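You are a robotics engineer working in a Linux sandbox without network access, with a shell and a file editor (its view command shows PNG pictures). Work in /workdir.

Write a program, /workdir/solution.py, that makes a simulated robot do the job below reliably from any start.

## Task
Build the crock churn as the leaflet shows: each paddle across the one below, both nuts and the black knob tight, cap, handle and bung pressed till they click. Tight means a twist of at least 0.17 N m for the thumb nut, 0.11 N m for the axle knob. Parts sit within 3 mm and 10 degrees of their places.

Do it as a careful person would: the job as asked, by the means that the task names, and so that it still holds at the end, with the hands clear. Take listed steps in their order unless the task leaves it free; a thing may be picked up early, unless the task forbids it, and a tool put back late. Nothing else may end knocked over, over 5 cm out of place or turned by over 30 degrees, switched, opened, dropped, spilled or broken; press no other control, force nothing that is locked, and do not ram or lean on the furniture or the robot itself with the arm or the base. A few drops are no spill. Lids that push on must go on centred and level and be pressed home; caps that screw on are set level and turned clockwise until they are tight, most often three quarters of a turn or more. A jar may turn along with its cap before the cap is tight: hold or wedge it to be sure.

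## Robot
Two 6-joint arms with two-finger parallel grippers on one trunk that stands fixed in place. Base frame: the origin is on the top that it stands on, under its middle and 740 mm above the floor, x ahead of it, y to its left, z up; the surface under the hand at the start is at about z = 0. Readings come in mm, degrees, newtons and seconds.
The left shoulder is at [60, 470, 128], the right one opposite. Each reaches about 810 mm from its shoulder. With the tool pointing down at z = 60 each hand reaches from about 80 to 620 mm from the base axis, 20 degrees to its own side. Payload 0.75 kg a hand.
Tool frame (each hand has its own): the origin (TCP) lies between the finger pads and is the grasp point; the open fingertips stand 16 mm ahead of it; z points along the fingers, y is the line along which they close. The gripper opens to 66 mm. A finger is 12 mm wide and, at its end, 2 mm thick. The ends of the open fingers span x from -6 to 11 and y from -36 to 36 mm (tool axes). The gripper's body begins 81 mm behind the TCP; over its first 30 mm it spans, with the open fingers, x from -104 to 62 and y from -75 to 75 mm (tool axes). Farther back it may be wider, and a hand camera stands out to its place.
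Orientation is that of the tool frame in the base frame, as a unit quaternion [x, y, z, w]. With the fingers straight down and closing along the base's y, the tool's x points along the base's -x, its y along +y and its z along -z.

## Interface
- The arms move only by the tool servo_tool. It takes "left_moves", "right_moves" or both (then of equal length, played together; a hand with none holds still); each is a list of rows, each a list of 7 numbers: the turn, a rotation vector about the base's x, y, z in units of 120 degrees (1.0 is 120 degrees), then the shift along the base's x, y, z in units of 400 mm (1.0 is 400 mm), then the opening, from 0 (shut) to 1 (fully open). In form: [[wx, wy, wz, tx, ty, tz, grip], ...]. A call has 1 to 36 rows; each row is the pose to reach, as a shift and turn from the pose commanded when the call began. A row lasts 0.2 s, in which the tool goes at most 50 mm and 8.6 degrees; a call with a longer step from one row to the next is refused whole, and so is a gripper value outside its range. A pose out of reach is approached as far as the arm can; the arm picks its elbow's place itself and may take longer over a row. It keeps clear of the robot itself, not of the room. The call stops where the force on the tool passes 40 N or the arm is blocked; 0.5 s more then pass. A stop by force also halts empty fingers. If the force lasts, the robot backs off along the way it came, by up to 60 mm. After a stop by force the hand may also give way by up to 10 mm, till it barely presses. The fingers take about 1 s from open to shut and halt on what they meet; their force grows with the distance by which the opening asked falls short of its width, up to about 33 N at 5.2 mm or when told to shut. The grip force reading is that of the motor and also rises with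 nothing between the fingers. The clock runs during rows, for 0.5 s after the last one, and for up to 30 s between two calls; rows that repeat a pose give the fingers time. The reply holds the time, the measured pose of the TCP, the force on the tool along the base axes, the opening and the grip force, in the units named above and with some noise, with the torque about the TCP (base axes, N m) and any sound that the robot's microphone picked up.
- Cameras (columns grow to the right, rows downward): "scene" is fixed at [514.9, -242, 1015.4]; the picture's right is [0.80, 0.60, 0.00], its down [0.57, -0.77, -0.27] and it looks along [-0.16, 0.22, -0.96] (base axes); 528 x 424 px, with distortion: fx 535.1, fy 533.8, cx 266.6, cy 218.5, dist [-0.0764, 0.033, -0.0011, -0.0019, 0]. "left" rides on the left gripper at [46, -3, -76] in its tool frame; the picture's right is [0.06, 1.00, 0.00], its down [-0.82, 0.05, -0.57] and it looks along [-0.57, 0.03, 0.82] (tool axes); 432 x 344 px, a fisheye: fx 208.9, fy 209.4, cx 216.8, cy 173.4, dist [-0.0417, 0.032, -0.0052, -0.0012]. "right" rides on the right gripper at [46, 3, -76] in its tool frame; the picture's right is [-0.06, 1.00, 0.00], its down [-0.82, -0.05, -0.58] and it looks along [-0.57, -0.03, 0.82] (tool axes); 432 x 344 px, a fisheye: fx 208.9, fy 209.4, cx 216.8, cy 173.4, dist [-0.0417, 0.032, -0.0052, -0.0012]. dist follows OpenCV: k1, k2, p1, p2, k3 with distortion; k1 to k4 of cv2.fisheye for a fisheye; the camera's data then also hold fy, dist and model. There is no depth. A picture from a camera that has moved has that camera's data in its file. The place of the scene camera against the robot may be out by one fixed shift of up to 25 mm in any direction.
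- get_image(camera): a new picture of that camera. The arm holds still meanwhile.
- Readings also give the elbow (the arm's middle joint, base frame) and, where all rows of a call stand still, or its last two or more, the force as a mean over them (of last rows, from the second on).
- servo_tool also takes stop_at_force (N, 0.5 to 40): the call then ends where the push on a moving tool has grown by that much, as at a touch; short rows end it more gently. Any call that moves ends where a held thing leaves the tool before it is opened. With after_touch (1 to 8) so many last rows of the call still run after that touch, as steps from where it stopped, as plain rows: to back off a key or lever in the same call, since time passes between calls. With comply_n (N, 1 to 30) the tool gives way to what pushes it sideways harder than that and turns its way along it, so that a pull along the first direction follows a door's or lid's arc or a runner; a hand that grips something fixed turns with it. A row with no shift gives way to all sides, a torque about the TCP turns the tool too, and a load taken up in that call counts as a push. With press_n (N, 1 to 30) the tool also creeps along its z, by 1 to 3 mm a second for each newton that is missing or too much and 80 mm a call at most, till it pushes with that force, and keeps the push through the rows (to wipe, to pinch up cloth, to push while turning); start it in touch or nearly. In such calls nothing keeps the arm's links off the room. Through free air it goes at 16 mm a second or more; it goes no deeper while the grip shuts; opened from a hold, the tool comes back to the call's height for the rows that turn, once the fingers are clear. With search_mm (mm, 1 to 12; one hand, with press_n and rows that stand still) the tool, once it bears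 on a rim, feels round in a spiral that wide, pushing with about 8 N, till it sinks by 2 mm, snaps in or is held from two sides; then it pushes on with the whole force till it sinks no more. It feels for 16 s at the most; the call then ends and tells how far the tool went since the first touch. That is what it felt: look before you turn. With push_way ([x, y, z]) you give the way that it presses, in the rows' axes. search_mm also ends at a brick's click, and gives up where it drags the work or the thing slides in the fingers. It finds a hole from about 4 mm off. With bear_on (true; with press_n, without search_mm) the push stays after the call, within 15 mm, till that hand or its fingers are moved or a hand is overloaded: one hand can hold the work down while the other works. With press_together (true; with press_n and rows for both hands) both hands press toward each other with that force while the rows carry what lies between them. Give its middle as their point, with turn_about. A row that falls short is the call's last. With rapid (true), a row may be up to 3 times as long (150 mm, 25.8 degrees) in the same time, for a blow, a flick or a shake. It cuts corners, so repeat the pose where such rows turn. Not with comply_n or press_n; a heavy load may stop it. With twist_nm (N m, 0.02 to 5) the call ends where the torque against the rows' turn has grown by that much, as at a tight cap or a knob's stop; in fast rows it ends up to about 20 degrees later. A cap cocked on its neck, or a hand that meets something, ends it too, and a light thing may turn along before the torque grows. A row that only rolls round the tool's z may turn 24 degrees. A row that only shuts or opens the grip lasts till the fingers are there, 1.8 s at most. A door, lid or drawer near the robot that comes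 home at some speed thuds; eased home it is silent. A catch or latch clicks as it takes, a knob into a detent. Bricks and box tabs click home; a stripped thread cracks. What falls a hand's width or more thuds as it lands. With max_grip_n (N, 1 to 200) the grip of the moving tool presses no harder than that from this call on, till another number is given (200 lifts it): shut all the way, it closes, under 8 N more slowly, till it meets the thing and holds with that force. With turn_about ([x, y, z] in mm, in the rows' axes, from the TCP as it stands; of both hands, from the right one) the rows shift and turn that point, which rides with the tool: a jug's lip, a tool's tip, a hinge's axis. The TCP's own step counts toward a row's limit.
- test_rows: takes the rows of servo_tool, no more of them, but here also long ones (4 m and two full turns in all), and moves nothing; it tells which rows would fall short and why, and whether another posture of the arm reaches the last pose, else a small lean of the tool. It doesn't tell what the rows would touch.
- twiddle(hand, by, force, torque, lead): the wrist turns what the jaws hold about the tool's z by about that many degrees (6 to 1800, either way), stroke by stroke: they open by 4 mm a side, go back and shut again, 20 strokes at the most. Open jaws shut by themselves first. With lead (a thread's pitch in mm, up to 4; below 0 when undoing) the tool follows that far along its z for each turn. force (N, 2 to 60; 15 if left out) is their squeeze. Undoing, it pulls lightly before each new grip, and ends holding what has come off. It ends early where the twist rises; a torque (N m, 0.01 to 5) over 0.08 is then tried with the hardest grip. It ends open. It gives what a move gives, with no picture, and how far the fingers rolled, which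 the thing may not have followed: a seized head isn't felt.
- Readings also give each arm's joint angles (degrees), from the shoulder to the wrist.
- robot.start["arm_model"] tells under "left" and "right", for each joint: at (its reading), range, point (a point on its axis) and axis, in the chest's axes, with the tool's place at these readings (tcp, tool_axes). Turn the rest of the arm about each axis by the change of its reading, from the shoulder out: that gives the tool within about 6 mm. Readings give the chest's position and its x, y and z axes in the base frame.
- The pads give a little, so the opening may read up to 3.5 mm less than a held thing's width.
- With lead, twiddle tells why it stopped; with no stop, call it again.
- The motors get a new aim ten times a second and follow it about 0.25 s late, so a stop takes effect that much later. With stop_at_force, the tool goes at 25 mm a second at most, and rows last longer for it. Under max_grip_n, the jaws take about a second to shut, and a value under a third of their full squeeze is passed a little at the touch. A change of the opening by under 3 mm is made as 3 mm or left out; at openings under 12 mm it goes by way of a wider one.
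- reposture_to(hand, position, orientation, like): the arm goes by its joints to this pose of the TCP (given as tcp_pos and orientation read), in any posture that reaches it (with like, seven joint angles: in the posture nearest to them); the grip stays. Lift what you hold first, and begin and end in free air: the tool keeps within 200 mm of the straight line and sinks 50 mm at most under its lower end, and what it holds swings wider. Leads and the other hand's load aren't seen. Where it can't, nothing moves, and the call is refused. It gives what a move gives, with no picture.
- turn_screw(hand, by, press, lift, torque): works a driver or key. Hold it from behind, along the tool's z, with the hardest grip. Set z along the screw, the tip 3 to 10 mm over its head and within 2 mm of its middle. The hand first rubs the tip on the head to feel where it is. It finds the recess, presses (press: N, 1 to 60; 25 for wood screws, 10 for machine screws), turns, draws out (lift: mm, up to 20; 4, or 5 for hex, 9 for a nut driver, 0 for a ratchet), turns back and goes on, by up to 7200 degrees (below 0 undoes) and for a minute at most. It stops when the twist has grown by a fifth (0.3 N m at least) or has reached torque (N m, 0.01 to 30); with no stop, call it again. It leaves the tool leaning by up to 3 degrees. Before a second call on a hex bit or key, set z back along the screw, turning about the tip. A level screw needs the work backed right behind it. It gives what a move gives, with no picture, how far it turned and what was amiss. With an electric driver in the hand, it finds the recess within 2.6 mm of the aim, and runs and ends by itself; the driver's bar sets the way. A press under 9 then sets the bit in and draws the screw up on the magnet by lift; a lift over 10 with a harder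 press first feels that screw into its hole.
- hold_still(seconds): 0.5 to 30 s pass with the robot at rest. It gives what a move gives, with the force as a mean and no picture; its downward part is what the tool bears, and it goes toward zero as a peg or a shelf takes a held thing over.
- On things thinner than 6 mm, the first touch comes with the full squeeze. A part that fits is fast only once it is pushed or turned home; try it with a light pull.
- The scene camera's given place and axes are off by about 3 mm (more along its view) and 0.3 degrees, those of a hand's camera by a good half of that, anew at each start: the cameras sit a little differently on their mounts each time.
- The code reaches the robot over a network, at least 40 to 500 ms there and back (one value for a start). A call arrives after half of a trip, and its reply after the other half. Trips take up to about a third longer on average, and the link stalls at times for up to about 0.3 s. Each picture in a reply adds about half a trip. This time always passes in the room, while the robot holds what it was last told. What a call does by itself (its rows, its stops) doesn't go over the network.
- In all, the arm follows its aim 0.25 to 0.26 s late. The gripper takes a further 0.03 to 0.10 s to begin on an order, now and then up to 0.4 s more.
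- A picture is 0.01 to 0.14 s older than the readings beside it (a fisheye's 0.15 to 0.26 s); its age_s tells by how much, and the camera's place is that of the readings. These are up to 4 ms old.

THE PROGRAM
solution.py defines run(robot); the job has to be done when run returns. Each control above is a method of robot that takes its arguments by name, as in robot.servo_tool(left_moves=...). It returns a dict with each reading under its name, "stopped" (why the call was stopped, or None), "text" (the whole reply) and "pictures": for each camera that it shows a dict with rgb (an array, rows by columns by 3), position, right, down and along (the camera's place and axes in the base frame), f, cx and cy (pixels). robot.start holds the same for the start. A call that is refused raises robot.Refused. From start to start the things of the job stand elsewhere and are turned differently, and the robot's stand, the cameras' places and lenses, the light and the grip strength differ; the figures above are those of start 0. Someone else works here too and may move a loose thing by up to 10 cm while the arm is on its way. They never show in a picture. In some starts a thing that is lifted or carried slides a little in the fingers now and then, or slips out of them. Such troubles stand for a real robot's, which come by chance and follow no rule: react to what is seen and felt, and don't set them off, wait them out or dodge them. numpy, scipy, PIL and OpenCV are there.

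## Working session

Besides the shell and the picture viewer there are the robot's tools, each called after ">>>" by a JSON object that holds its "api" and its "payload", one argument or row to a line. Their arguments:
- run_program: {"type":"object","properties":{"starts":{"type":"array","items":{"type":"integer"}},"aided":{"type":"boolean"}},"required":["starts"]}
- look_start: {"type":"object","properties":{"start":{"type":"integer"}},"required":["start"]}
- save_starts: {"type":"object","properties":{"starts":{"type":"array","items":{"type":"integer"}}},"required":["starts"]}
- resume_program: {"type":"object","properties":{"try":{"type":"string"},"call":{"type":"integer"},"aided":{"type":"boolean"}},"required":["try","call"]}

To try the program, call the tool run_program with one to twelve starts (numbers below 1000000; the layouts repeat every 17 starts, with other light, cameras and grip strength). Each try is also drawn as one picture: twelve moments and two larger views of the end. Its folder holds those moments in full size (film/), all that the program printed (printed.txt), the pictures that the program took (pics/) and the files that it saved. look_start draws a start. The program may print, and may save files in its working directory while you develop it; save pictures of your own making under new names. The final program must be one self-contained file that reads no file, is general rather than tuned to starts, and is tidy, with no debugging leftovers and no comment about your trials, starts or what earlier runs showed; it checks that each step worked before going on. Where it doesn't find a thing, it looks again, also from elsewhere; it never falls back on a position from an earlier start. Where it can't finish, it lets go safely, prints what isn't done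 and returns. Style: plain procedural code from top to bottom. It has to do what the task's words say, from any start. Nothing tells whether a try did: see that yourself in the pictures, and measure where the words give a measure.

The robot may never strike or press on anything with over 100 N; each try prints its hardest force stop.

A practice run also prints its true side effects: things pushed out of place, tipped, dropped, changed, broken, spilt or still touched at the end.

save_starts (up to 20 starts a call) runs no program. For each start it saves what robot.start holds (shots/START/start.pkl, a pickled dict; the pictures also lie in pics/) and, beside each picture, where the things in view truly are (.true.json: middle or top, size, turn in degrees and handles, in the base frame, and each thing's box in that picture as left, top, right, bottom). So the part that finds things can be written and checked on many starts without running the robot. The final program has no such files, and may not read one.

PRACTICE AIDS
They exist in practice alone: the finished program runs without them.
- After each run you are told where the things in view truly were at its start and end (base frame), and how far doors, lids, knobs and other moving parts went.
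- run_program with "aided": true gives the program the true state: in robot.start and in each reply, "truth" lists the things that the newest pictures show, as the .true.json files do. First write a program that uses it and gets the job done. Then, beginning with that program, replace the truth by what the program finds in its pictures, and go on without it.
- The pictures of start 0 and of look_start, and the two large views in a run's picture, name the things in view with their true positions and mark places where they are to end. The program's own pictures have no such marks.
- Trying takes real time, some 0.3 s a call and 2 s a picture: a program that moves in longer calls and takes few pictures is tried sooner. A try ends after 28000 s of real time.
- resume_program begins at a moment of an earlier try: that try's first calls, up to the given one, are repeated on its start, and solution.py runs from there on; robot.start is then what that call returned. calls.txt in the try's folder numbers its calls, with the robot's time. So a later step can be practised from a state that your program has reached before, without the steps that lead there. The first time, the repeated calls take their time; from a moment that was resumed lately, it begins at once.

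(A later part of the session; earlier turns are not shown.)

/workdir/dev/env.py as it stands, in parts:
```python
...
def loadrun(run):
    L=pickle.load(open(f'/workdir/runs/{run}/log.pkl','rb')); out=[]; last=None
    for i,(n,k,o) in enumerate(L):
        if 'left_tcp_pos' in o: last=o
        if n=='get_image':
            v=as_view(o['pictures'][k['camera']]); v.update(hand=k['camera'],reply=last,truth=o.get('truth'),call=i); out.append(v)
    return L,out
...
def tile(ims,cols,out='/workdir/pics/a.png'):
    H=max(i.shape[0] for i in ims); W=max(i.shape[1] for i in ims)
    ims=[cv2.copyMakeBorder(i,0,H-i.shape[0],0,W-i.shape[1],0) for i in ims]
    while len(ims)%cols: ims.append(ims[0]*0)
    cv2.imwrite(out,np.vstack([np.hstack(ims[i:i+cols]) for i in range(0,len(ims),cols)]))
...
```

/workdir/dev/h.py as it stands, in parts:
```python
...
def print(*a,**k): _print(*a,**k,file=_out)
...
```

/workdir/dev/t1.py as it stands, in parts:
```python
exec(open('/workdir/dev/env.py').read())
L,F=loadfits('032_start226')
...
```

```bash
cd /workdir; cat src/70_build.py
```

```text
# ---------------------------------------------------------------- putting the parts together

# How far these may shift within the churn.
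PLAY = dict(shaft=np.array([.3, .3, .1, .02, .02, .02]), wheel=np.array([.5, .5, .3, .01, .01, .1]))


def new_job(name, on, rel, entry, level, clear, finish=None, lean=6, falls=(0,), twist=0.):
    """A part's seat is at rel on another. Counted from there, it meets its seat's mouth at the height entry,
    is surely in below level, and is free of everything at clear."""
    return dict(locals(), costs={}, thing=None, turn=0., fall=0, finished=False)


def seat(job):
    return where(part(job['on'])) @ job['rel']


def over(thing, job, height):
    """The tool's pose with the held thing so high over its seat."""
    return seat(job) @ flat(z=height, yaw=job['turn']) @ inv(thing['pose'])


def height_of(thing, job):
    return (inv(seat(job)) @ where(thing))[2, 3]


def plan_way(thing, job):
    """Straight to its seat if that is easy enough, else by way of a better spot. The shaft cannot stand by itself."""
    direct = plan_direct(thing, where(thing), job)
    relay = plan_relay(thing, job) if direct['cost'] > 60 and thing['name'] != 'shaft' else direct
    return relay if relay['cost'] < direct['cost'] else direct


def choose(job):
    """The nearest part for a job that can be grasped, and the way to do it."""
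    for thing in sorted(lying(job['name']), key=lambda t: (t is not job['thing'], norm((where(t) - seat(job))[:2, 3]))):
        way = plan_way(thing, job)
        if np.isfinite(way['cost']):
            return thing, way
    raise Trouble('no hand can get at the %s' % job['name'])


def fetch(job):
    """Get a part for the job into a hand that can put it in."""
    for _ in range(6):
        job['thing'], way = choose(job)
        if take_up(job['thing'], way):
            if 'spot' not in way:
                return job.update(turn=way['turn'], fall=way['fall'])
            set_down(job['thing'], job, way['spot'])
    raise Trouble('no hand can bring the %s to its place' % job['name'])


def see_churn(view, radius=0):
    if see_landmark(view, radius) < GOOD:
        raise Trouble('the churn is not where it was')


def make_sure_it_fits(thing, job):
    hand, T = thing['hand'], over(thing, job, job['fall'])
    points = apply(T, hand_points(S[hand]['gap']))
    if not (can_reach(hand, T) and can_reach(hand, over(thing, job, job['clear'] + 8))) or room(points, obstacles(thing, seat(job))) < -1:
        raise Trouble('the %s sits askew in the fingers' % thing['name'])


def sight(thing, job, radius=0):
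    """Look at the held thing and at its seat, both in one picture; only the plate hides all that is under it."""
    view = look(thing['hand'])
    mind_held(view, thing, SLIP / 2)
    if thing['name'] != 'plate':
        see_churn(view, radius)
    if job['on'] in PLAY:
        see_built(view, part(job['on']), PLAY[job['on']])
    make_sure_it_fits(thing, job)


def hover(thing, job):
    """Hold the thing just over its seat's mouth."""
    settle(thing['hand'], over(thing, job, job['entry']), thing['pose'][:3, 3], job['clear'] - job['entry'] + 8)


def touch(thing, job, dx, dy):
    """Lower the thing at its seat's mouth, so far aside along the tool's axes, and farther if it seems to be going in.
    Gives the height at which it stops."""
    hand = thing['hand']
    T = pose(tool(hand)[:3, :3] @ (dx, dy, 0)) @ over(thing, job, job['entry'])
    dip(hand, T, thing['pose'][:3, 3], -7, free=False)
    if job['level'] <= height_of(thing, job) < job['entry'] - 1.5:
        dip(hand, T, thing['pose'][:3, 3], -11, free=False)
    return height_of(thing, job)


def engage(thing, job):
    """Bring the thing and get it past the mouth of its seat; where it stands on the rim, look and try beside."""
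    hand, S['clicked'] = thing['hand'], False
    loosen(1.5)
    make_sure_it_fits(thing, job)
    travel(hand, over(thing, job, max(job['clear'] + 28, 122 - seat(job)[2, 3])))
    sight(thing, job, 20)
    hover(thing, job)
    for dx, dy in ((0, 0), (0, 0), (1.1, 0), (-1.1, 0), (0, 1.1), (0, -1.1), (0, 0), (2, 0), (-2, 0)):
        sight(thing, job)
        hover(thing, job)
        if touch(thing, job, dx, dy) < job['level']:
            return
        dip(hand, over(thing, job, job['entry']), thing['pose'][:3, 3], job['clear'] - job['entry'] + 10, 5)
        loosen(1)
    raise Trouble('the %s does not go on' % thing['name'])


def release(thing, job, height=0.):
    hand = thing['hand']
    let_go(thing, 'built', seat(job) @ flat(z=height, yaw=job['turn']), thing['shape']['width'] + 8)
    rise(hand, job['clear'] - job['fall'] + 20, 12)


def slide_home(thing, job):
    hand = thing['hand']
    go(hand, raised(tool(hand), (job['fall'] or -3) - height_of(thing, job)), 5, learn=False)
    release(thing, job)


def roll(hand, by, step=22):
    """Roll the tool about the pads' middle by so many degrees, clockwise from behind. Gives the torque it ends with."""
    arm, n = S[hand], int(abs(by) / step) + 1
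    p, R = chain(hand, arm['aim'])[2:]
    axis, pivot = R[:, 2], R[:, 0] * PINCH[0]
    rows = [[*(axis * by / 120 * (i + 1) / n).tolist(), 0, 0, 0, arm['grip']] for i in range(n)]
    reply = note(S['robot'].servo_tool(**{hand + '_moves': rows}, turn_about=pivot.tolist()))
    Q = turn(axis * np.radians(by))
    arm['aim'] = joints(hand, p + pivot - Q @ pivot, Q @ R)
    if fell_short(reply):
        lose_aim(hand)
    return -np.array(reply[hand + '_wrist_torque']) @ axis


def mesh_home(thing, job):
    """Where the wheel's teeth stand on the pinion's, rock it till it sinks."""
    hand = thing['hand']
    go(hand, raised(tool(hand), -3 - height_of(thing, job)), 4, learn=False)
    for by in (6, -12, 18, -24, 30, -36, 42):
        if height_of(thing, job) < 5:
            break
        roll(hand, by, 4)
    go(hand, over(thing, job, -3), 3, learn=False)
    release(thing, job)


def astray(thing):
    """How far the pads' middle is off a part's axis."""
    return norm((apply(tool(thing['hand']), PINCH) - where(thing)[:3, 3])[:2])


def wind_back(thing):
    """Lift the open fingers and roll them back as far as they go. Gives what the wrist's friction reads on the way."""
    hand = thing['hand']
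    if S[hand]['lost'] or astray(thing) > 3.5:
        rise(hand, 30)
    else:
        dip(hand, tool(hand), PINCH, 5)
    if S[hand]['lost']:
        reposture(hand, S[hand]['q'])
    by = -155 - np.degrees(S[hand]['aim'][5])
    n = int(abs(by) / 109) + 1
    return [-roll(hand, by / n) for _ in range(n) if by < -10]


def straddle(thing, job):
    """Set the open fingers evenly round a part that sits on its thread."""
    hand = thing['hand']
    loosen(1.5)
    view = look(hand)
    see_churn(view)
    thing['pose'] = inv(base()) @ seat(job) @ flat(z=height_of(thing, job))
    if see_built(view, thing, np.array([1.5, 1.5, 1.5, .02, .02, .01])) < GOOD - .12:
        raise Trouble('the %s is not on its thread' % thing['name'])
    T = pose(np.r_[where(thing)[:2, 3], seat(job)[2, 3] + 10], about(2, yaw_of(tool(hand))) @ about(0, np.pi)) @ pose(-PINCH)
    off = apart(tool(hand), T)
    if astray(thing) > 3.5 or off[2] > 12 or norm(off[3:]) > np.radians(2.2):
        rise(hand, max(18 - off[2], 1))
        settle(hand, T, PINCH, 10)
    elif astray(thing) > 1.1 or off[2] < 4:
        dip(hand, T, PINCH, max(off[2], 3) + 5)
    lower(hand, T)


def spin(thing, friction):
    """One quick stroke with a light grip; false if it met resistance."""
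    hand = thing['hand']
    set_jaws(hand, 0, max_grip_n=11)
    for _ in range(4):
        if roll(hand, 76) - friction > .13 or S[hand]['lost'] or astray(thing) > 4:
            return False
    return True


def tighten(thing, twist, friction):
    """One stroke in small steps with the hardest grip; true once the twist is reached."""
    hand, felt, hard = thing['hand'], [0, 0], 0
    set_jaws(hand, 0)
    while S[hand]['aim'][5] < 2.6 and not S[hand]['lost'] and hard < 10 and astray(thing) < 5:
        felt.append(roll(hand, 3 if felt[-1] > .075 else 11) - friction)
        hard += felt[-1] > .1
        if min(felt[-2:]) > twist or felt[-1] > twist + .07:
            return True
    return False


def screw_home(thing, job):
    hand, gap = thing['hand'], thing['shape']['width'] + 13
    if thing['state'] == 'held':
        let_go(thing, 'built', seat(job) @ flat(z=height_of(thing, job)), gap)
    else:
        use(hand)
        travel(hand, raised(where(thing), 40) @ inv(grasp(thing['shape'], heading(hand, where(thing)[:3, 3]) + np.pi / 2, 0)), gap / 66)
    friction, free = [], True
    for _ in range(16):
        friction += wind_back(thing)
        straddle(thing, job)
        if abs(wrap(yaw_of(base()) - yaw_of(S['stood']))) > np.radians(25):
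            raise Trouble('the crock turns along with the %s' % thing['name'])
        if free and height_of(thing, job) > 1.7:
            free, tight = spin(thing, np.median(friction or [.12])), False
        else:
            free, tight = True, tighten(thing, job['twist'], np.median(friction or [.12]))
        set_jaws(hand, gap, max_grip_n=200)
        if tight:
            return rise(hand, 30)
    raise Trouble('the %s does not get tight' % thing['name'])


def bear_down(hand, force):
    """Lead shoulder and elbow so that the tool bears straight down with about that force; the wrist keeps its aim."""
    arm = S[hand]
    lever = np.array([chain(hand, arm['q'] + e)[2][2] - chain(hand, arm['q'])[2][2] for e in np.eye(6)[1:3] * 1e-5]) / 1e-2
    aim = arm['aim'].copy()
    aim[1:3] = arm['q'][1:3] + arm['lag'][1:3, 0] - force * lever / STIFFNESS
    return send(hand, spaced(hand, list(np.linspace(arm['aim'], aim, 5)[1:])) + [aim] * 2)


def press(hand, most, way):
    """Bear down ever harder, till it clicks, the force reads most, or the tool has sunk by more than the way."""
    floor = tool(hand)[2, 3] - way
    for force in range(4, most + 3, 3):
        reply = bear_down(hand, force)
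        if S['clicked'] or reply['stopped'] or reply[hand + '_wrist_force'][2] > most or tool(hand)[2, 3] < floor:
            break
    bear_down(hand, 0)


def poke(thing, job):
    """Press on a part's top with the shut fingertips of the hand that gets there best."""
    points, world, P = hand_points(0), obstacles(thing), apply(where(thing), thing['shape']['top'] * UP)
    ways = [(hand, pointing(heading(hand, P) + swing, 0)) for hand in HANDS for swing in np.radians(range(-90, 91, 30))]
    hand, R = min(ways, key=lambda way: pose_cost(way[0], pose(P, way[1]) @ pose(-TIP), points, world, 30) + 15 * (way[0] != thing['hand']))
    use(hand)
    travel(hand, pose(P + 25 * UP, R) @ pose(-TIP), grip=.6)
    loosen(1.5)
    view = look(hand)
    see_churn(view, 8)
    if see_built(view, thing, np.array([1.5, 1.5, 1, .07, .07, .01])) < GOOD or height_of(thing, job) > job['level'] + 2:
        raise Trouble('the %s does not stand in its seat' % thing['name'])
    set_jaws(hand, 0)
    T = pose(apply(where(thing), thing['shape']['top'] * UP), R) @ pose(-TIP)
    settle(hand, T, TIP, 10)
    dip(hand, T, TIP, -4, free=False)
    if norm((tool(hand) - T)[:3, 3]) < 6:
        press(hand, 33, 10)
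    rise(hand, 25)


def press_home(thing, job):
    """Press a part in, first in the fingers and then, harder, with their tips, till it clicks."""
    if thing['state'] == 'held':
        dip(thing['hand'], over(thing, job, 0), thing['pose'][:3, 3], -2, free=False)
        press(thing['hand'], 9, 8)
        release(thing, job, max(height_of(thing, job), 0))
    for _ in range(2):
        if not S['clicked']:
            poke(thing, job)
    if not S['clicked']:
        raise Trouble('the %s does not click' % thing['name'])
    thing['pose'] = inv(base()) @ seat(job)


def inspect(thing, hands, least=150):
    """Look at a part of the churn from close above."""
    view = look_at(apply(where(thing), thing['shape']['top'] * UP), hands, least)
    loosen(1.5)
    (see_landmark if thing['name'] == 'plate' else see_churn)(view, 8)
    return view


def as_built(job):
    return new_thing(job['name'], inv(base()) @ seat(job) @ flat(yaw=job['turn']), 'built')


def find_stud(job):
    """Measure where a nut's stud stands in the plate's hole, which leaves it a little play."""
    crock = part('crock')
    crock['pose'] = flat()
    view = inspect(as_built(job), HANDS)
    T, score = measure(view, crock, np.array([.6, .6, .1, .001, .001, .008]), learn=False, reaches=(3, 2, 1.5, 1.2))
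    off = (inv(base()) @ T @ job['rel'] - job['rel'])[:2, 3]
    if score > GOOD:
        crock['pose'] = flat(*off / max(1, norm(off) / 1.2))


def cover(view, plate, job):
    """From now on the plate stands for the churn; find the shaft against it."""
    S['landmark'], plate['pose'] = plate, job['rel']
    see_landmark(view, 8)
    part('shaft')['pose'] = flat(z=8, yaw=wrap(yaw_of(S['top paddle']['pose']), np.pi / 2))
    see_built(view, part('shaft'), PLAY['shaft'])


def is_home(thing, job, height=5):
    off = apart(seat(job) @ flat(yaw=job['turn']), where(thing))
    return norm(off[:2]) < 4 and -5 < off[2] < height


def check(thing, job):
    """Make sure that a part sits in its place."""
    view = inspect(thing, [thing['hand']])
    if see_built(view, thing, np.array([1, 1, 2.5, .01, .01, .1])) < GOOD or not is_home(thing, job):
        raise Trouble('the %s is not in its place' % thing['name'])
    if thing['name'] == 'paddle':
        S['top paddle'] = thing
    if thing['name'] == 'plate':
        cover(view, thing, job)


def jobs():
    return ([new_job('shaft', 'crock', flat(z=8), 14, 11, 14, slide_home, 18)]
            + [new_job('paddle', 'shaft', flat(z=19.5 + 13 * i, yaw=i * np.pi / 2), 78.5 - 13 * i, 75 - 13 * i, 88.5 - 13 * i,
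                       slide_home, falls=range(0, 41, 5)) for i in range(4)]
            + [new_job('plate', 'crock', flat(z=84.5), 20, 17, 32, slide_home, 18)]
            + [new_job('nut', 'crock', flat(x, 0, 95), 9, 7.5, 9, screw_home, 0, twist=.22) for x in (-70, 70)]
            + [new_job('pinion', 'shaft', flat(z=87), 10, 6.8, 21, slide_home),
               new_job('cap', 'shaft', flat(z=100), 8, 5.5, 8, press_home),
               new_job('wheel', 'plate', flat(0, 45.5, 10), 21, 18, 31, mesh_home),
               new_job('knob', 'plate', flat(0, 45.5, 33.3), 8, 6.6, 8, screw_home, 0, twist=.16),
               new_job('handle', 'wheel', flat(0, 23.7, 8), 12.5, 9.5, 26, press_home),
               new_job('bung', 'plate', flat(0, -37.1, 13.5), 8, 8.2, 8, press_home)])
```

```bash
cd /workdir; cat show sum dev/spy.py dev/h.py dev/env.py dev/ed.py; ls runs | tail -5; ls runs/032*
```

```text
#!/bin/sh
# show RUN FROM TO : compact trace
grep -v "^ *File\|~~\|\^\^\|Traceback\|^    \|^$\|CHECKPOINT" runs/$1/trace.txt | awk -v a="$2" -v b="$3" '{t=$1+0; if(t>0) T=t; if(T>=a && T<=b) print}' | cut -c1-${4:-170}
#!/usr/bin/env python
import sys,glob,re
for d in sorted(glob.glob('/workdir/runs/%s_start*'%sys.argv[1]),key=lambda d:int(d.split('start')[1])):
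    t=0; out=[]; job=''
    for l in open(d+'/trace.txt'):
        m=re.match(r'\s*([\d.]+) #(\d+) ',l)
        if m: t=float(m[1]); c=m[2]
        if l.startswith('-----'): job=l.split()[1]
        if re.match(r'(<run_path>\.Trouble|\w*Error|TROUBLE|NOTHING)',l): out.append('[%s @%d] %s'%(job,t,l.strip().replace('<run_path>.Trouble: ','').replace('TROUBLE ','').replace('the ','')[:70]))
    print(d.split('/')[-1],'t=%d:'%t,'; '.join(out))
import pickle, os, time
LOG=[]
class Spy:
    def __init__(s, r):
        s.r=r; s.start=r.start; s.Refused=r.Refused
        LOG.append(('start',{},r.start))
    def __getattr__(s, n):
        f=getattr(s.r,n)
        def g(**k):
            o=f(**k); LOG.append((n,k,o)); return o
        return g
def dump():
    pickle.dump(LOG,open('log.pkl','wb'))
np.set_printoptions(suppress=True,precision=2,linewidth=200)
import traceback, glob
_out=open('trace.txt','w',buffering=1); _print=print
def print(*a,**k): _print(*a,**k,file=_out)
def now(): return S['reply']['time_s']
def B(T): 
    D=inv(base())@T; return '[%.1f %.1f %.1f | tilt %.1f %.1f yaw %.1f]'%(*D[:3,3],*np.degrees(D[:2,2]),np.degrees(yaw_of(D)))
def key(r): return '%.2f_%.1f_%.1f'%(r['time_s'],r['left_tcp_pos'][0],r['right_tcp_pos'][0])
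def checkpoint(tag):
    note(S['robot'].hold_still(seconds=.5))
    d={k:v for k,v in S.items() if k not in('robot',)}
    pickle.dump(d,open('/workdir/ck/%s.pkl'%key(S['reply']),'wb')); print('== CHECKPOINT',tag,'call',S['calls0']+len(LOG)-1,'t',now()); dump()
def restore(robot):
    if robot.start['time_s']>0:
        num=lambda k:np.array([float(x) for x in k.split('_')]); me=num(key(robot.start))
        f=min(glob.glob('/workdir/ck/*.pkl'),key=lambda f:norm((num(os.path.basename(f)[:-4])-me)*(5,1,1))); print('restore',f,me)
        S.update(pickle.load(open(f,'rb')))
        for t in S['things']: t['shape']=SHAPES[t['name']]
        return True
def traced(name,show):
    f=globals()[name]
    def g(*a,**k):
        r=f(*a,**k)
        try: print('%6.1f #%d %s %s'%(now(),len(LOG)-1,name,show(r,*a,**k)))
        except Exception as e: print(name,'?',repr(e))
        return r
    globals()[name]=g
def truths(name=None):
    for n,k,o in LOG[::-1]:
        if n=='get_image' and o.get('truth'):
            c=[t for t in o['truth'] if t['name']=='churn crock']
            if c: S['tc']=flat(*c[0]['centre'][:2],10,np.radians(c[0]['yaw']))
            if 'tc' not in S: return ''
            return '; '.join('%s %s yaw %.0f tilt %s z %s'%(NAMES[t['name']],apply(inv(S['tc']),t['centre'])[:2].round(1),wrap(t['yaw']-np.degrees(yaw_of(S['tc'])),360),t['tilt'],np.array(t['foot_top_z'])-10) for t in o['truth'] if t['name'] in NAMES and NAMES[t['name']]==name)
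    return ''
def G_(T): 
    D=T@np.diag([1,-1,-1,1]); return '%s rot %s'%(T[:3,3].round(2),np.degrees(np.r_[D[:2,2],yaw_of(D)]).round(1))
def extra(r): return [l for l in r['text'].split('\n') if not l.startswith(('left_','right_','time_s','chest','truth')) and l.strip() and 'joints allow' not in l]
traced('see_lying',lambda r,v,t,*a:'%s %s %.2f %s'%(t['name'],r,t.get('score',0),B(where(t))))
traced('see_held',lambda r,v,t,*a:'%s %.2f %s gap %.1f'%(t['name'],r,G_(t['pose']),S[t['hand']]['gap']))
traced('see_landmark',lambda r,*a:'%.2f %s'%(r,np.r_[S['x'][24:26],np.degrees(S['x'][26]),S['x'][27]].round(1)))
traced('see_built',lambda r,v,t,*a:'%s %.2f %s'%(t['name'],r,B(where(t))))
traced('settle',lambda r,h,T,p,*a:'askew %s'%(np.degrees(apart(tool(h,wrist_for(h,T,p)),T)[3:]).round(1)))
def held_(h):
    t=S[h]['held']; return B(where(t)) if t else 'tool '+B(tool(h))
def _dip(r,h,T,p,height=0.,*a,**k):
    q=S[h]['q'].copy(); q[1]=wrist_for(h,T,p)[1]; e=T[:3,:3].T@(apply(tool(h,q),p)-apply(T,p))
    return 'h %.1f at %.1f err %.2f %.2f -> %s Fz %.0f %s'%(height,(apply(tool(h),p)-apply(T,p))[2],e[0],e[1],held_(h),r[h+'_wrist_force'][2],extra(r) or '')
traced('dip',_dip)
traced('touch',lambda r,t,j,dx,dy:'%s %s %s -> %.1f (entry %.1f)'%(t['name'],dx,dy,r,j['entry']))
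#traced('see_turn',lambda r,v,t:'%s %.2f %s TRUTH %s'%(t['name'],r,B(where(t)),truths(t['name'])))
traced('check',lambda r,t,j:'%s %s TRUTH %s'%(t['name'],r and '%.2f %s %s'%(r[0],r[1][:3].round(1),np.degrees(r[1][3:]).round(1)),truths(t['name'])))
def _go(r,h,T,*a,**k):
    t=S[h]['held']
    return '%s miss %s F %s %s %s'%(h,(inv(base())[:3,:3]@(tool(h)[:3,3]-T[:3,3])).round(1),r[h+'_wrist_force'],B(where(t)) if t else '',extra(r) or '')
traced('go',_go)
traced('travel',lambda r,h,T,*a,**k:'%s miss %s'%(h,(tool(h)[:3,3]-T[:3,3]).round(1)))
traced('set_jaws',lambda r,h,g,**k:'%.1f -> %.1f %s'%(g,S[h]['gap'],extra(S['reply']) or ''))
traced('plan_direct',lambda r,*a:'%s %.0f'%(r.get('hand'),r['cost'])) if 0 else 0
def _roll(r,hand,by,*a,**k):
    R=S['reply']; arm=S[hand]
    return 'by %.0f roll %.1f Tz %.2f gap %.1f gf %.1f tool %s %s'%(by,np.degrees(arm['q'][5]),r,arm['gap'],R[hand+'_grip_force'],B(tool(hand)),extra(R) or '')
traced('roll',_roll)
_send=send
def send(hand,aims,grips=None,**k):
    r=_send(hand,aims,grips,**k)
    if 'press_n' in k: print('%6.1f #%d press %s %s F %s gap %.1f %s'%(now(),len(LOG)-1,k['press_n'],held_(hand),r[hand+'_wrist_force'],S[hand]['gap'],extra(r)))
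    return r
traced('bear_down',lambda r,h,f:'%s %s F %s gap %.1f %s'%(f,held_(h),r[h+'_wrist_force'],S[h]['gap'],extra(r) or ''))
def begin(robot):
    robot=Spy(robot); S['robot']=robot; st=robot.start
    if restore(robot):
        S['calls0']=0; return
    for h in HANDS: new_arm(st,h)
    note(st); S['calls0']=0; S['done']=0
    start_filter(st); unfold(); look('scene'); world_from_truth(LOG[-1][2]['truth'])
FITS=[]
_fit=fit
def fit(view,shape,T,spread,others=(),*a,**k):
    r=_fit(view,shape,T,spread,others,*a,**k)
    nm=lambda s:([n for n,x in SHAPES.items() if x is s]+[None])[0]
    FITS.append(dict(call=len(LOG)-1,name=nm(shape),T0=T,T=r[0],score=r[2],spread=spread,prior=k.get('prior'),others=[(nm(s),U) for s,U in others],clear=np.packbits(view['clear']),cam=view.get('name'),C=camera(view) if 'name' in view else None,base=base()))
    return r
_dump=dump
def dump():
    _dump(); pickle.dump(FITS,open('fits.pkl','wb'))
import pickle,glob,sys,json,time
for _f in sorted(glob.glob('/workdir/src/*.py')): exec(compile(open(_f).read(),_f,'exec'))
np.set_printoptions(suppress=True,precision=2,linewidth=200)
def loadrun(run):
    L=pickle.load(open(f'/workdir/runs/{run}/log.pkl','rb')); out=[]; last=None
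    for i,(n,k,o) in enumerate(L):
        if 'left_tcp_pos' in o: last=o
        if n=='get_image':
            v=as_view(o['pictures'][k['camera']]); v.update(hand=k['camera'],reply=last,truth=o.get('truth'),call=i); out.append(v)
    return L,out
def zoom(rgb,box,sc):
    x0,y0,x1,y1=box
    return cv2.resize(rgb[y0:y1,x0:x1],None,fx=sc,fy=sc,interpolation=cv2.INTER_CUBIC)[...,::-1].copy()
def overlay(v,items,size=440,half=None,label=''):
    uvs=[seen_edges(v,it[0],it[1],it[2] if len(it)>2 else ())[1] for it in items]; uv=np.vstack(uvs)
    if len(uv)==0: uv=np.array([[216.,172]])
    c=(uv.min(0)+uv.max(0))/2; H,W=v['rgb'].shape[:2]; h=int(half or min(np.ptp(uv,axis=0).max()/2+10,H/2))
    x0=int(np.clip(c[0]-h,0,W-2*h)); y0=int(np.clip(c[1]-h,0,H-2*h)); sc=size/(2*h)
    im=zoom(v['rgb'],(x0,y0,x0+2*h,y0+2*h),sc)
    for u,col in zip(uvs,[(0,255,0),(255,0,255),(255,255,0),(0,0,255)]*9):
        for a,b in u: cv2.circle(im,(int(round((a-x0+.5)*sc-.5)),int(round((b-y0+.5)*sc-.5))),1,col,-1)
    cv2.putText(im,label,(3,14),0,.5,(0,255,255),1)
    return im
def tile(ims,cols,out='/workdir/pics/a.png'):
    H=max(i.shape[0] for i in ims); W=max(i.shape[1] for i in ims)
    ims=[cv2.copyMakeBorder(i,0,H-i.shape[0],0,W-i.shape[1],0) for i in ims]
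    while len(ims)%cols: ims.append(ims[0]*0)
    cv2.imwrite(out,np.vstack([np.hstack(ims[i:i+cols]) for i in range(0,len(ims),cols)]))
def tr(truth,name): return [t for t in truth if name in t['name']]
def tpose(t): return flat(t['centre'][0],t['centre'][1],t['foot_top_z'][0],np.radians(t['yaw']))
def bundle(make,par,free,items,reaches=(2.5,2,1.5,1.2,1.2),verbose=True):
    """items: [view,T,spread,prior]; fits dims and poses"""
    global shaded
    par=dict(par); par0=dict(par); real=shaded
    for reach in reaches:
        A=np.eye(len(free))*.3; b=np.array([par0[k]-par[k] for k in free])*.3; keep=[]
        for it in items:
            v,T,spread,prior=it
            eye=inv(T)[:3,3]; rec=[]
            def sh(s,P,e): rec.append(real(s,P,e)); return rec[-1]
            shaded=sh; E=outline(make(par),eye); shaded=lambda s,P,e: rec[0]
            uv=pixels(v,apply(T,E[:,:3])); al=pixels(v,apply(T,E[:,:3]+.1*E[:,3:]))-uv; n=al[:,::-1]*(1,-1)/(np.linalg.norm(al,axis=1)[:,None]+1e-12)
            Jp=np.column_stack([((pixels(v,apply(T,outline(make({**par,k:par[k]+1e-6}),eye)[:,:3]))-uv)*n).sum(1)/1e-6 for k in free])
            shaded=real
            J=np.column_stack([((pixels(v,apply(nudged(T,d),E[:,:3]))-uv)*n).sum(1)/1e-3 for d in np.eye(6)*1e-3])
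            ok=sample(v['clear'],uv,cv2.INTER_NEAREST)>0
            off,st=nearest_edges(v,uv,n,reach); w=ok*np.clip((st-5)/25,0,1)/(1+(off/(.3*reach))**2)/.25
            K=np.diag(1/np.square(spread)); H=J.T@(J*w[:,None])+K; g=J.T@(w*off)+K@apart(T,prior); X=J.T@(Jp*w[:,None])
            A+=Jp.T@(Jp*w[:,None])-X.T@np.linalg.solve(H,X); b+=Jp.T@(w*off)-X.T@np.linalg.solve(H,g); keep.append((H,g,X))
        d=np.linalg.solve(A,b)
        for k,x in zip(free,d): par[k]+=x
        for it,(H,g,X) in zip(items,keep): it[1]=nudged(it[1],np.linalg.solve(H,g-X@d))
    if verbose: print(' '.join('%s=%.2f(%.2f)'%(k,par[k],s) for k,s in zip(free,np.sqrt(np.diag(inv(A))))))
    return par
def loadfits(run):
    L=pickle.load(open(f'/workdir/runs/{run}/log.pkl','rb')); F=pickle.load(open(f'/workdir/runs/{run}/fits.pkl','rb')); out=[]; views={}
    for f in F:
        if not f['name'] or not f['cam']: continue
        c=f['call']
        while f['cam'] not in L[c][2].get('pictures',{}): c-=1
        if c not in views:
            v=as_view(L[c][2]['pictures'][f['cam']]); v['clear']=np.unpackbits(f['clear'])[:v['clear'].size].reshape(v['clear'].shape); v['truth']=L[c][2].get('truth'); views[c]=v
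        f['view']=views[c]; f['run']=run; f['others']=[(SHAPES[n],U) for n,U in f['others'] if n]; out.append(f)
    return L,out
def showfits(F,cols=5,size=380,half=None):
    tile([overlay(f['view'],[(SHAPES[f['name']],f['T'],f['others'])],size,half,'#%d %s %.2f'%(f['call'],f['name'],f['score'])) for f in F],cols)
def tcrop(L,c,name,size=330,mm=30,k=0):
    o=L[c][2]; cam=list(o['pictures'])[0]; pic=o['pictures'][cam]; t=[t for t in o.get('truth',[]) if name in t['name']]
    if len(t)<=k: return None
    X=apply(inv(camera_pose(pic)),t[k]['centre']); cx,cy=pixels(pic,X).round().astype(int); h=int(mm*pic['f']/norm(X))+8
    rgb=cv2.copyMakeBorder(pic['rgb'],200,200,200,200,0); x0,y0=cx-h+200,cy-h+200
    im=zoom(rgb,(x0,y0,x0+2*h,y0+2*h),size/(2*h)); cv2.putText(im,str(c),(3,14),0,.5,(0,255,255),1); return im
def checkpoints(run):
    """(state, last view) after each job"""
    import re,os
    L=pickle.load(open(f'/workdir/runs/{run}/log.pkl','rb'))
    for m in re.finditer(r'CHECKPOINT (\w+) call (\d+)',open(f'/workdir/runs/{run}/trace.txt').read()):
        n=int(m[2]); r=L[n][2]; f='/workdir/ck/%.2f_%.1f_%.1f.pkl'%(r['time_s'],r['left_tcp_pos'][0],r['right_tcp_pos'][0])
        S.clear(); S.update(pickle.load(open(f,'rb')))
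        for t in S['things']: t['shape']=SHAPES[t['name']]
        for j in S['todo']: j['finish']=globals()[j['finish']]
        o=L[n+1]; yield m[1],look(o[1]['camera'],o[2])
def sub(f, a, b, n=1):
    s=open(f).read(); assert a in s, (f,a); open(f,'w').write(s.replace(a,b) if n==0 else s.replace(a,b,n))
def cut(f, a, b, new):
    s=open(f).read(); i=s.index(a); j=s.index(b,i) if b else len(s); open(f,'w').write(s[:i]+new+s[j:])
m,v,sh,w,p,g,b=['/workdir/src/%s.py'%n for n in '10_motion 20_vision 30_shapes 40_world 50_plan 60_grasp 70_build'.split()]
032_start229
032_start230
032_start232
032_start233
032_start234
runs/032_start222:
calls.txt
film
film.png
fits.pkl
log.pkl
pics
printed.txt
solution.py
trace.txt

runs/032_start223:
calls.txt
film
film.png
fits.pkl
log.pkl
pics
printed.txt
solution.py
trace.txt

runs/032_start224:
calls.txt
film
film.png
fits.pkl
log.pkl
pics
printed.txt
solution.py
trace.txt

runs/032_start225:
calls.txt
film
film.png
fits.pkl
log.pkl
pics
printed.txt
solution.py
trace.txt

runs/032_start226:
calls.txt
film
film.png
fits.pkl
log.pkl
pics
printed.txt
solution.py
trace.txt

runs/032_start227:
calls.txt
film
film.png
fits.pkl
log.pkl
pics
printed.txt
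solution.py
trace.txt

runs/032_start228:
calls.txt
film
film.png
fits.pkl
log.pkl
pics
printed.txt
solution.py
trace.txt

runs/032_start229:
calls.txt
film
film.png
fits.pkl
log.pkl
pics
printed.txt
solution.py
trace.txt

runs/032_start230:
calls.txt
film
film.png
fits.pkl
log.pkl
pics
printed.txt
solution.py
trace.txt

runs/032_start232:
calls.txt
film
film.png
fits.pkl
log.pkl
pics
printed.txt
solution.py
trace.txt

runs/032_start233:
calls.txt
film
film.png
fits.pkl
log.pkl
pics
printed.txt
solution.py
trace.txt

runs/032_start234:
calls.txt
film
film.png
fits.pkl
log.pkl
pics
printed.txt
solution.py
trace.txt
```

```bash
cd /workdir; grep -n "TROUBLE\|CHECKPOINT\|-----" runs/032_start224/trace.txt | cut -c1-220; ./show 032_start224 250 400 200 | head -70
```

```text
10:----- 0 shaft
55:== CHECKPOINT shaft call 60 t 140.4
56:----- 1 paddle
88:== CHECKPOINT paddle call 83 t 185.8
89:----- 2 paddle
137:== CHECKPOINT paddle call 119 t 254.1
138:----- 3 paddle
186:== CHECKPOINT paddle call 154 t 317.1
187:----- 4 paddle
235:== CHECKPOINT paddle call 190 t 383.1
236:----- 5 plate
248:TROUBLE the plate slipped out of the fingers @ 402.2 #201 put_in/engage/travel/follow/send/send ['stopped in row 13 (right hand): the held thing left the tool; the commanded pose is now the measured one']
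286:TROUBLE the plate cannot be found @ 509.9 #250 put_in []
324:TROUBLE the plate cannot be found @ 651.5 #299 put_in []
366:TROUBLE the plate cannot be found @ 801.5 #353 put_in []
404:TROUBLE the plate cannot be found @ 943.0 #402 put_in []
442:TROUBLE the plate cannot be found @ 1084.7 #451 put_in []
480:TROUBLE the plate cannot be found @ 1226.6 #500 put_in []
518:TROUBLE the plate cannot be found @ 1369.6 #549 put_in []
 251.7 #118 go right miss [-0.4  0.4 -0.1] F [-2.2, -4.5, -3.8]  
 254.1 #119 travel right miss [-0.6  0.6  0.2]
 254.1 #120 see_landmark 0.74 [308.8 -53.3 135.    9.3]
 254.1 #120 see_built paddle 0.74 [0.4 -0.0 39.7 | tilt 0.0 0.3 yaw -0.9]
 254.1 #120 check paddle None TRUTH 
----- 3 paddle
 254.1 #120 plan_way paddle right cost 80 relay gap 66
 261.6 #121 travel right miss [-0.6 -2.4 -2.7]
 261.6 #122 see_lying paddle True 0.79 [-303.5 -85.3 0.0 | tilt 0.0 0.0 yaw -179.9]
 265.8 #124 dip h 15.4 at 18.1 err -0.41 -0.71 -> tool [-304.6 -87.3 37.9 | tilt -10.1 -16.6 yaw 60.4] Fz -0 
 265.8 #124 settle askew [-0.7  0.1  0.2]
 265.8 #125 see_lying paddle True 0.76 [-303.6 -85.2 0.0 | tilt 0.0 0.0 yaw -179.8]
 265.8 #125 settle askew [-0.7  0.1  0.2]
 268.2 #126 dip h 0.0 at -0.8 err -1.92 1.12 -> tool [-303.0 -86.4 19.0 | tilt -9.3 -15.5 yaw 60.2] Fz -1 
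 269.7 #127 set_jaws 0.0 -> 22.8 
 271.9 #128 go right miss [-1.  -0.8  0.2] F [0.1, 0.8, -2.9] [-303.6 -84.7 31.0 | tilt -0.8 0.0 yaw -167.6] 
 271.9 #129 see_held paddle 0.67 [ 5.57  0.16 17.65] rot [  15.6    1.3 -135.4] gap 22.8
 276.9 #130 travel right miss [ 1.  -1.4 -0.1]
 276.9 #131 see_held paddle 0.55 [ 5.91  0.18 16.95] rot [  17.2    1.2 -135.7] gap 22.8
 279.2 #132 go right miss [ 1.2 -1.4  2.8] F [2.1, 2.1, 0.5] [-285.2 27.5 28.8 | tilt -0.0 0.4 yaw -134.9] 
 281.5 #133 go right miss [-0.  -0.2  4.1] F [-3.1, -2.0, 4.0] [-286.4 28.7 23.1 | tilt 0.1 0.6 yaw -135.2] 
 282.5 #134 set_jaws 38.0 -> 37.8 
 284.8 #135 go right miss [-0.3  0.4  1.7] F [1.1, -0.1, -2.2]  
 284.8 #135 plan_way paddle right cost 34 
 287.1 #136 travel right miss [ 1.2  1.9 -1.1]
 287.1 #137 see_lying paddle True 0.73 [-287.1 28.0 22.0 | tilt 0.0 0.0 yaw -134.9]
 291.0 #139 dip h 15.4 at 16.3 err 1.60 0.28 -> tool [-288.1 24.8 56.4 | tilt -0.5 -1.6 yaw 67.4] Fz -1 
 291.0 #139 settle askew [-0.   0.1  0. ]
 291.0 #140 see_lying paddle True 0.73 [-286.8 28.1 22.0 | tilt 0.0 0.0 yaw -134.9]
 291.0 #140 settle askew [ 0.1  0.1 -0. ]
 293.5 #141 dip h 0.0 at 0.8 err 0.13 -0.80 -> tool [-288.4 26.1 40.8 | tilt -0.2 -0.1 yaw 67.9] Fz 1 
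 294.7 #142 set_jaws 0.0 -> 22.5 
 296.8 #143 go right miss [-0.4  0.7 -2.2] F [6.9, 3.2, -1.4] [-287.1 28.9 49.0 | tilt -0.3 -0.4 yaw -135.2] 
 296.8 #144 see_held paddle 0.66 [ 3.11 -0.05 18.58] rot [  -0.1   -0.7 -153.6] gap 22.5
 300.3 #145 travel right miss [-0.6 -0.9 -0.8]
 300.3 #146 see_held paddle 0.69 [ 3.22  0.07 18.6 ] rot [   0.5   -0.7 -153.6] gap 22.5
 300.3 #146 see_landmark 0.73 [308.7 -53.6 134.9   9.3]
 300.3 #146 see_built shaft 0.54 [0.7 -1.2 7.1 | tilt -0.2 0.2 yaw 90.0]
 304.4 #148 dip h 18.0 at 13.9 err 0.29 0.25 -> [0.4 -0.5 119.0 | tilt -0.6 1.8 yaw -89.9] Fz 1 
 304.4 #148 settle askew [-0.1  0.   0. ]
 304.4 #149 see_held paddle 0.68 [ 3.16 -0.01 18.34] rot [  -0.1   -0.9 -153.6] gap 22.5
 304.4 #149 see_landmark 0.76 [308.6 -53.8 134.9   9.5]
 304.4 #149 see_built shaft 0.52 [0.8 -1.1 7.1 | tilt -0.1 0.5 yaw 90.1]
 304.4 #149 settle askew [0.2 0.3 0. ]
 307.7 #150 dip h -7.0 at -5.5 err -0.35 -0.20 -> [0.5 -0.6 99.6 | tilt -0.2 0.1 yaw -89.8] Fz 0 
 307.7 #150 touch paddle 0 0 -> 47.0 (entry 52.5)
 311.3 #151 go right miss [-0.3 -1.3  4. ] F [3.8, 6.6, 6.7] [0.3 -2.0 53.6 | tilt -0.4 0.4 yaw -90.2] 
 312.4 #152 set_jaws 32.0 -> 32.5 
 315.2 #153 go right miss [ 0.6  0.6 -0.1] F [0.5, 0.7, -2.8]  
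 317.1 #154 travel right miss [ 0.2 -0.   0.4]
 317.1 #155 see_landmark 0.80 [308.5 -53.8 134.8   9.5]
 317.1 #155 see_built paddle 0.61 [0.8 -1.3 52.1 | tilt -0.6 0.4 yaw -90.7]
 317.1 #155 check paddle None TRUTH 
----- 4 paddle
 317.1 #155 plan_way paddle right cost 117 relay gap 66
 324.2 #156 travel right miss [-0.2 -1.7 -0.6]
 324.2 #157 see_lying paddle True 0.85 [-303.2 -148.9 0.0 | tilt 0.0 0.0 yaw -179.7]
 328.3 #159 dip h 15.4 at 16.6 err -0.44 -1.17 -> tool [-302.8 -147.0 36.2 | tilt -18.2 -32.5 yaw 59.7] Fz 1 
 328.3 #159 settle askew [ 0.3  0.  -0.2]
 328.3 #160 see_lying paddle True 0.76 [-303.8 -148.0 0.0 | tilt 0.0 0.0 yaw -179.5]
 328.3 #160 settle askew [ 0. -0. -0.]
 330.8 #161 dip h 0.0 at 0.0 err 1.18 0.70 -> tool [-300.6 -143.9 19.9 | tilt -17.6 -31.2 yaw 60.1] Fz 1 
 332.2 #162 set_jaws 0.0 -> 22.7 
 334.2 #163 go right miss [ 1.6  0.5 -4.2] F [-4.0, -1.5, -4.1] [-302.5 -148.1 25.7 | tilt -0.1 -0.4 yaw -155.0] 
 334.2 #164 see_held paddle 0.62 [ 8.1  -0.02 19.94] rot [  35.4    0.1 -137.6] gap 22.5
 340.4 #165 travel right miss [-0.6 -1.2  1.5]
 340.4 #166 see_held paddle 0.70 [ 8.04  0.01 20.26] rot [  35.1   -0.2 -137.4] gap 22.5
 342.6 #167 go right miss [ 0.5 -0.5 -1. ] F [-1.3, -0.1, -0.8] [-285.7 28.1 25.0 | tilt -0.0 0.0 yaw -104.8] 
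 344.6 #168 go right miss [-0.8 -1.4  2.7] F [1.6, -0.2, 0.4] [-287.1 27.2 21.7 | tilt 0.3 0.2 yaw -104.8] 
 345.7 #169 set_jaws 38.0 -> 37.7 
```

View /workdir/runs/032_start224/film.png

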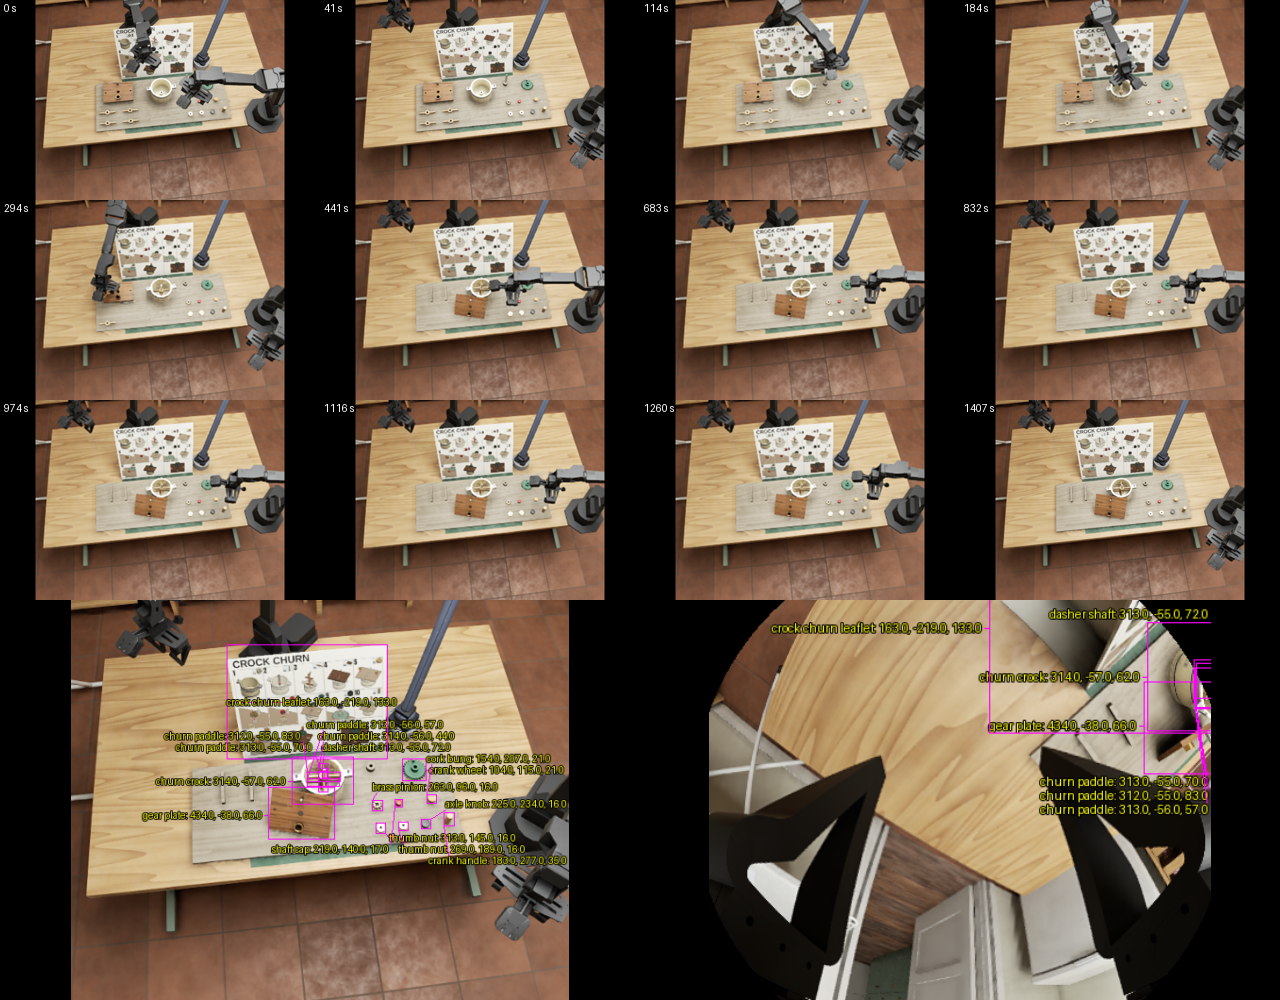

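```bash
cd /workdir; ./show 032_start224 383 520 200 | head -60; cat > /tmp/a.py <<'E'
exec(open('/workdir/dev/env.py').read())
L,V=loadrun('032_start224')
vs=[v for v in V if 190<v['call']<250]
print([(v['call'],v['hand']) for v in vs])
ims=[]
for v in vs:
    im=v['rgb'][...,::-1].copy(); cv2.putText(im,str(v['call']),(3,14),0,.5,(0,255,255),1); ims.append(cv2.resize(im,(432,344)))
tile(ims[:16],4)
E
python /tmp/a.py
```

```text
 383.1 #190 travel right miss [0.6 0.8 1.2]
 383.1 #191 see_landmark 0.74 [308.8 -53.3 135.3   9.4]
 383.1 #191 see_built paddle 0.75 [0.9 -0.8 65.4 | tilt -0.4 0.6 yaw -0.2]
 383.1 #191 check paddle None TRUTH 
----- 5 plate
 383.1 #191 plan_way plate right cost 35 
 388.9 #192 travel right miss [-0.9 -1.5 -0.8]
 388.9 #193 see_lying plate True 0.70 [-238.9 31.3 12.0 | tilt 0.0 0.0 yaw -0.0]
 392.9 #195 dip h 14.4 at 14.3 err 0.43 -0.54 -> tool [-241.2 -8.9 54.4 | tilt -0.6 -1.5 yaw 45.1] Fz -1 
 392.9 #195 settle askew [-0.   0.1 -0. ]
 392.9 #196 see_lying plate True 0.63 [-238.8 31.4 12.0 | tilt 0.0 0.0 yaw -0.3]
 392.9 #196 settle askew [-0.   0.2 -0. ]
 395.2 #197 dip h 0.0 at 1.0 err -1.56 1.04 -> tool [-241.2 -9.3 41.1 | tilt -0.2 -0.6 yaw 44.8] Fz -0 
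 396.4 #198 set_jaws 0.0 -> 24.8 
 398.4 #199 go right miss [-0.1 -1.3 -1.6] F [5.1, 3.3, -2.6] [-237.5 31.4 39.7 | tilt -0.3 -0.5 yaw -0.5] 
 398.4 #200 see_held plate 0.69 [ 30.04 -26.57  28.37] rot [ 0.7 -0.1 44.6] gap 24.8
TROUBLE the plate slipped out of the fingers @ 402.2 #201 put_in/engage/travel/follow/send/send ['stopped in row 13 (right hand): the held thing left the tool; the commanded pose is now the measured o
Trouble with the plate: the plate slipped out of the fingers.
 403.0 #202 set_jaws 0.0 -> 0.0 
 405.4 #203 go right miss [-0.6  0.5 17. ] F [-4.0, -7.7, -2.5]  
 410.4 #206 travel right miss [-0.4  0.5  3.6]
 410.4 #206 travel right miss [-0.4  0.5  3.6]
 410.4 #207 see_landmark 0.82 [308.2 -53.  135.1   9.5]
 410.4 #207 see_built plate 0.24 [0.0 -0.0 84.5 | tilt 0.0 0.0 yaw -0.0]
 410.4 #207 see_built plate 0.22 [0.0 -0.0 89.5 | tilt 0.0 0.0 yaw -0.0]
 410.4 #207 see_built plate 0.22 [0.0 -0.0 94.5 | tilt 0.0 0.0 yaw -0.0]
 410.4 #207 see_built plate 0.21 [0.0 -0.0 99.5 | tilt 0.0 0.0 yaw -0.0]
 410.4 #207 see_built plate 0.23 [0.0 -0.0 104.5 | tilt 0.0 0.0 yaw -0.0]
 410.4 #207 look_at_seat 0.24 [0.0 -0.0 84.5 | tilt 0.0 0.0 yaw -0.0]
 416.9 #209 travel right miss [-4.2  0.4  4.6]
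 416.9 #210 see_landmark 0.84 [308.7 -53.2 135.1   9.5]
 420.2 #211 travel right miss [ 0.3  1.2 -6.3]
 422.5 #213 travel right miss [ 0.4 -1.5 -0.9]
 425.3 #215 travel right miss [-0.8  1.1  1.1]
 427.7 #217 travel right miss [-0.8  0.6 -2.2]
 430.6 #219 travel right miss [ 3.  -0.3  0.5]
 436.2 #222 travel right miss [-1.  -1.   4.4]
 440.6 #224 travel left miss [-1.8 -2.7  0.9]
 443.7 #226 travel left miss [ 0.7  3.1 -0.5]
 446.4 #228 travel left miss [ 0.8 -0.8  2.7]
 446.4 #229 survey cpu 356 wheel 0.83 [270, 27, 0, 1] nut 0.85 [207, -141, 0, 180] nut 0.84 [145, -140, 0, 180] knob 0.77 [271, -142, 0, 180] cap 0.75 [207, -71, 0, 180] handle 0.74 [330, -142, 0, 180
 446.4 #229 recover lying finished False
 480.0 #230 travel left miss [ 0.7  0.4 -3.8]
 480.0 #231 see_landmark 0.83 [308.7 -53.2 135.1   9.5]
 483.3 #232 travel right miss [-1.9 -0.3 -3.5]
 485.6 #234 travel right miss [ 1.  -0.5 -2.6]
 488.4 #236 travel right miss [-0.5  1.4  1.7]
 490.8 #238 travel right miss [ 0.2 -1.  -0.7]
 493.8 #240 travel right miss [1.2 2.  1.6]
 499.5 #243 travel right miss [-3.3  1.4  1. ]
 504.0 #245 travel left miss [-0.4  0.8  2.1]
 507.3 #247 travel left miss [ 0.7 -1.4  1.4]
 509.9 #249 travel left miss [-0.6  0.9  0.3]
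 509.9 #250 survey cpu 651 wheel 0.84 [270, 27, 0, 0] nut 0.85 [207, -141, 0, 180] nut 0.83 [145, -141, 0, 180] knob 0.78 [270, -141, 0, 180] cap 0.76 [207, -71, 0, 180] handle 0.75 [330, -141, 0, 180
TROUBLE the plate cannot be found @ 509.9 #250 put_in []
Trouble with the plate: the plate cannot be found.
[(191, 'right'), (193, 'right'), (196, 'right'), (200, 'right'), (207, 'right'), (210, 'scene'), (212, 'right'), (214, 'right'), (216, 'right'), (218, 'right'), (220, 'right'), (225, 'left'), (227, 'left'), (229, 'left'), (231, 'scene'), (233, 'right'), (235, 'right'), (237, 'right'), (239, 'right'), (241, 'right'), (246, 'left'), (248, 'left')]
```

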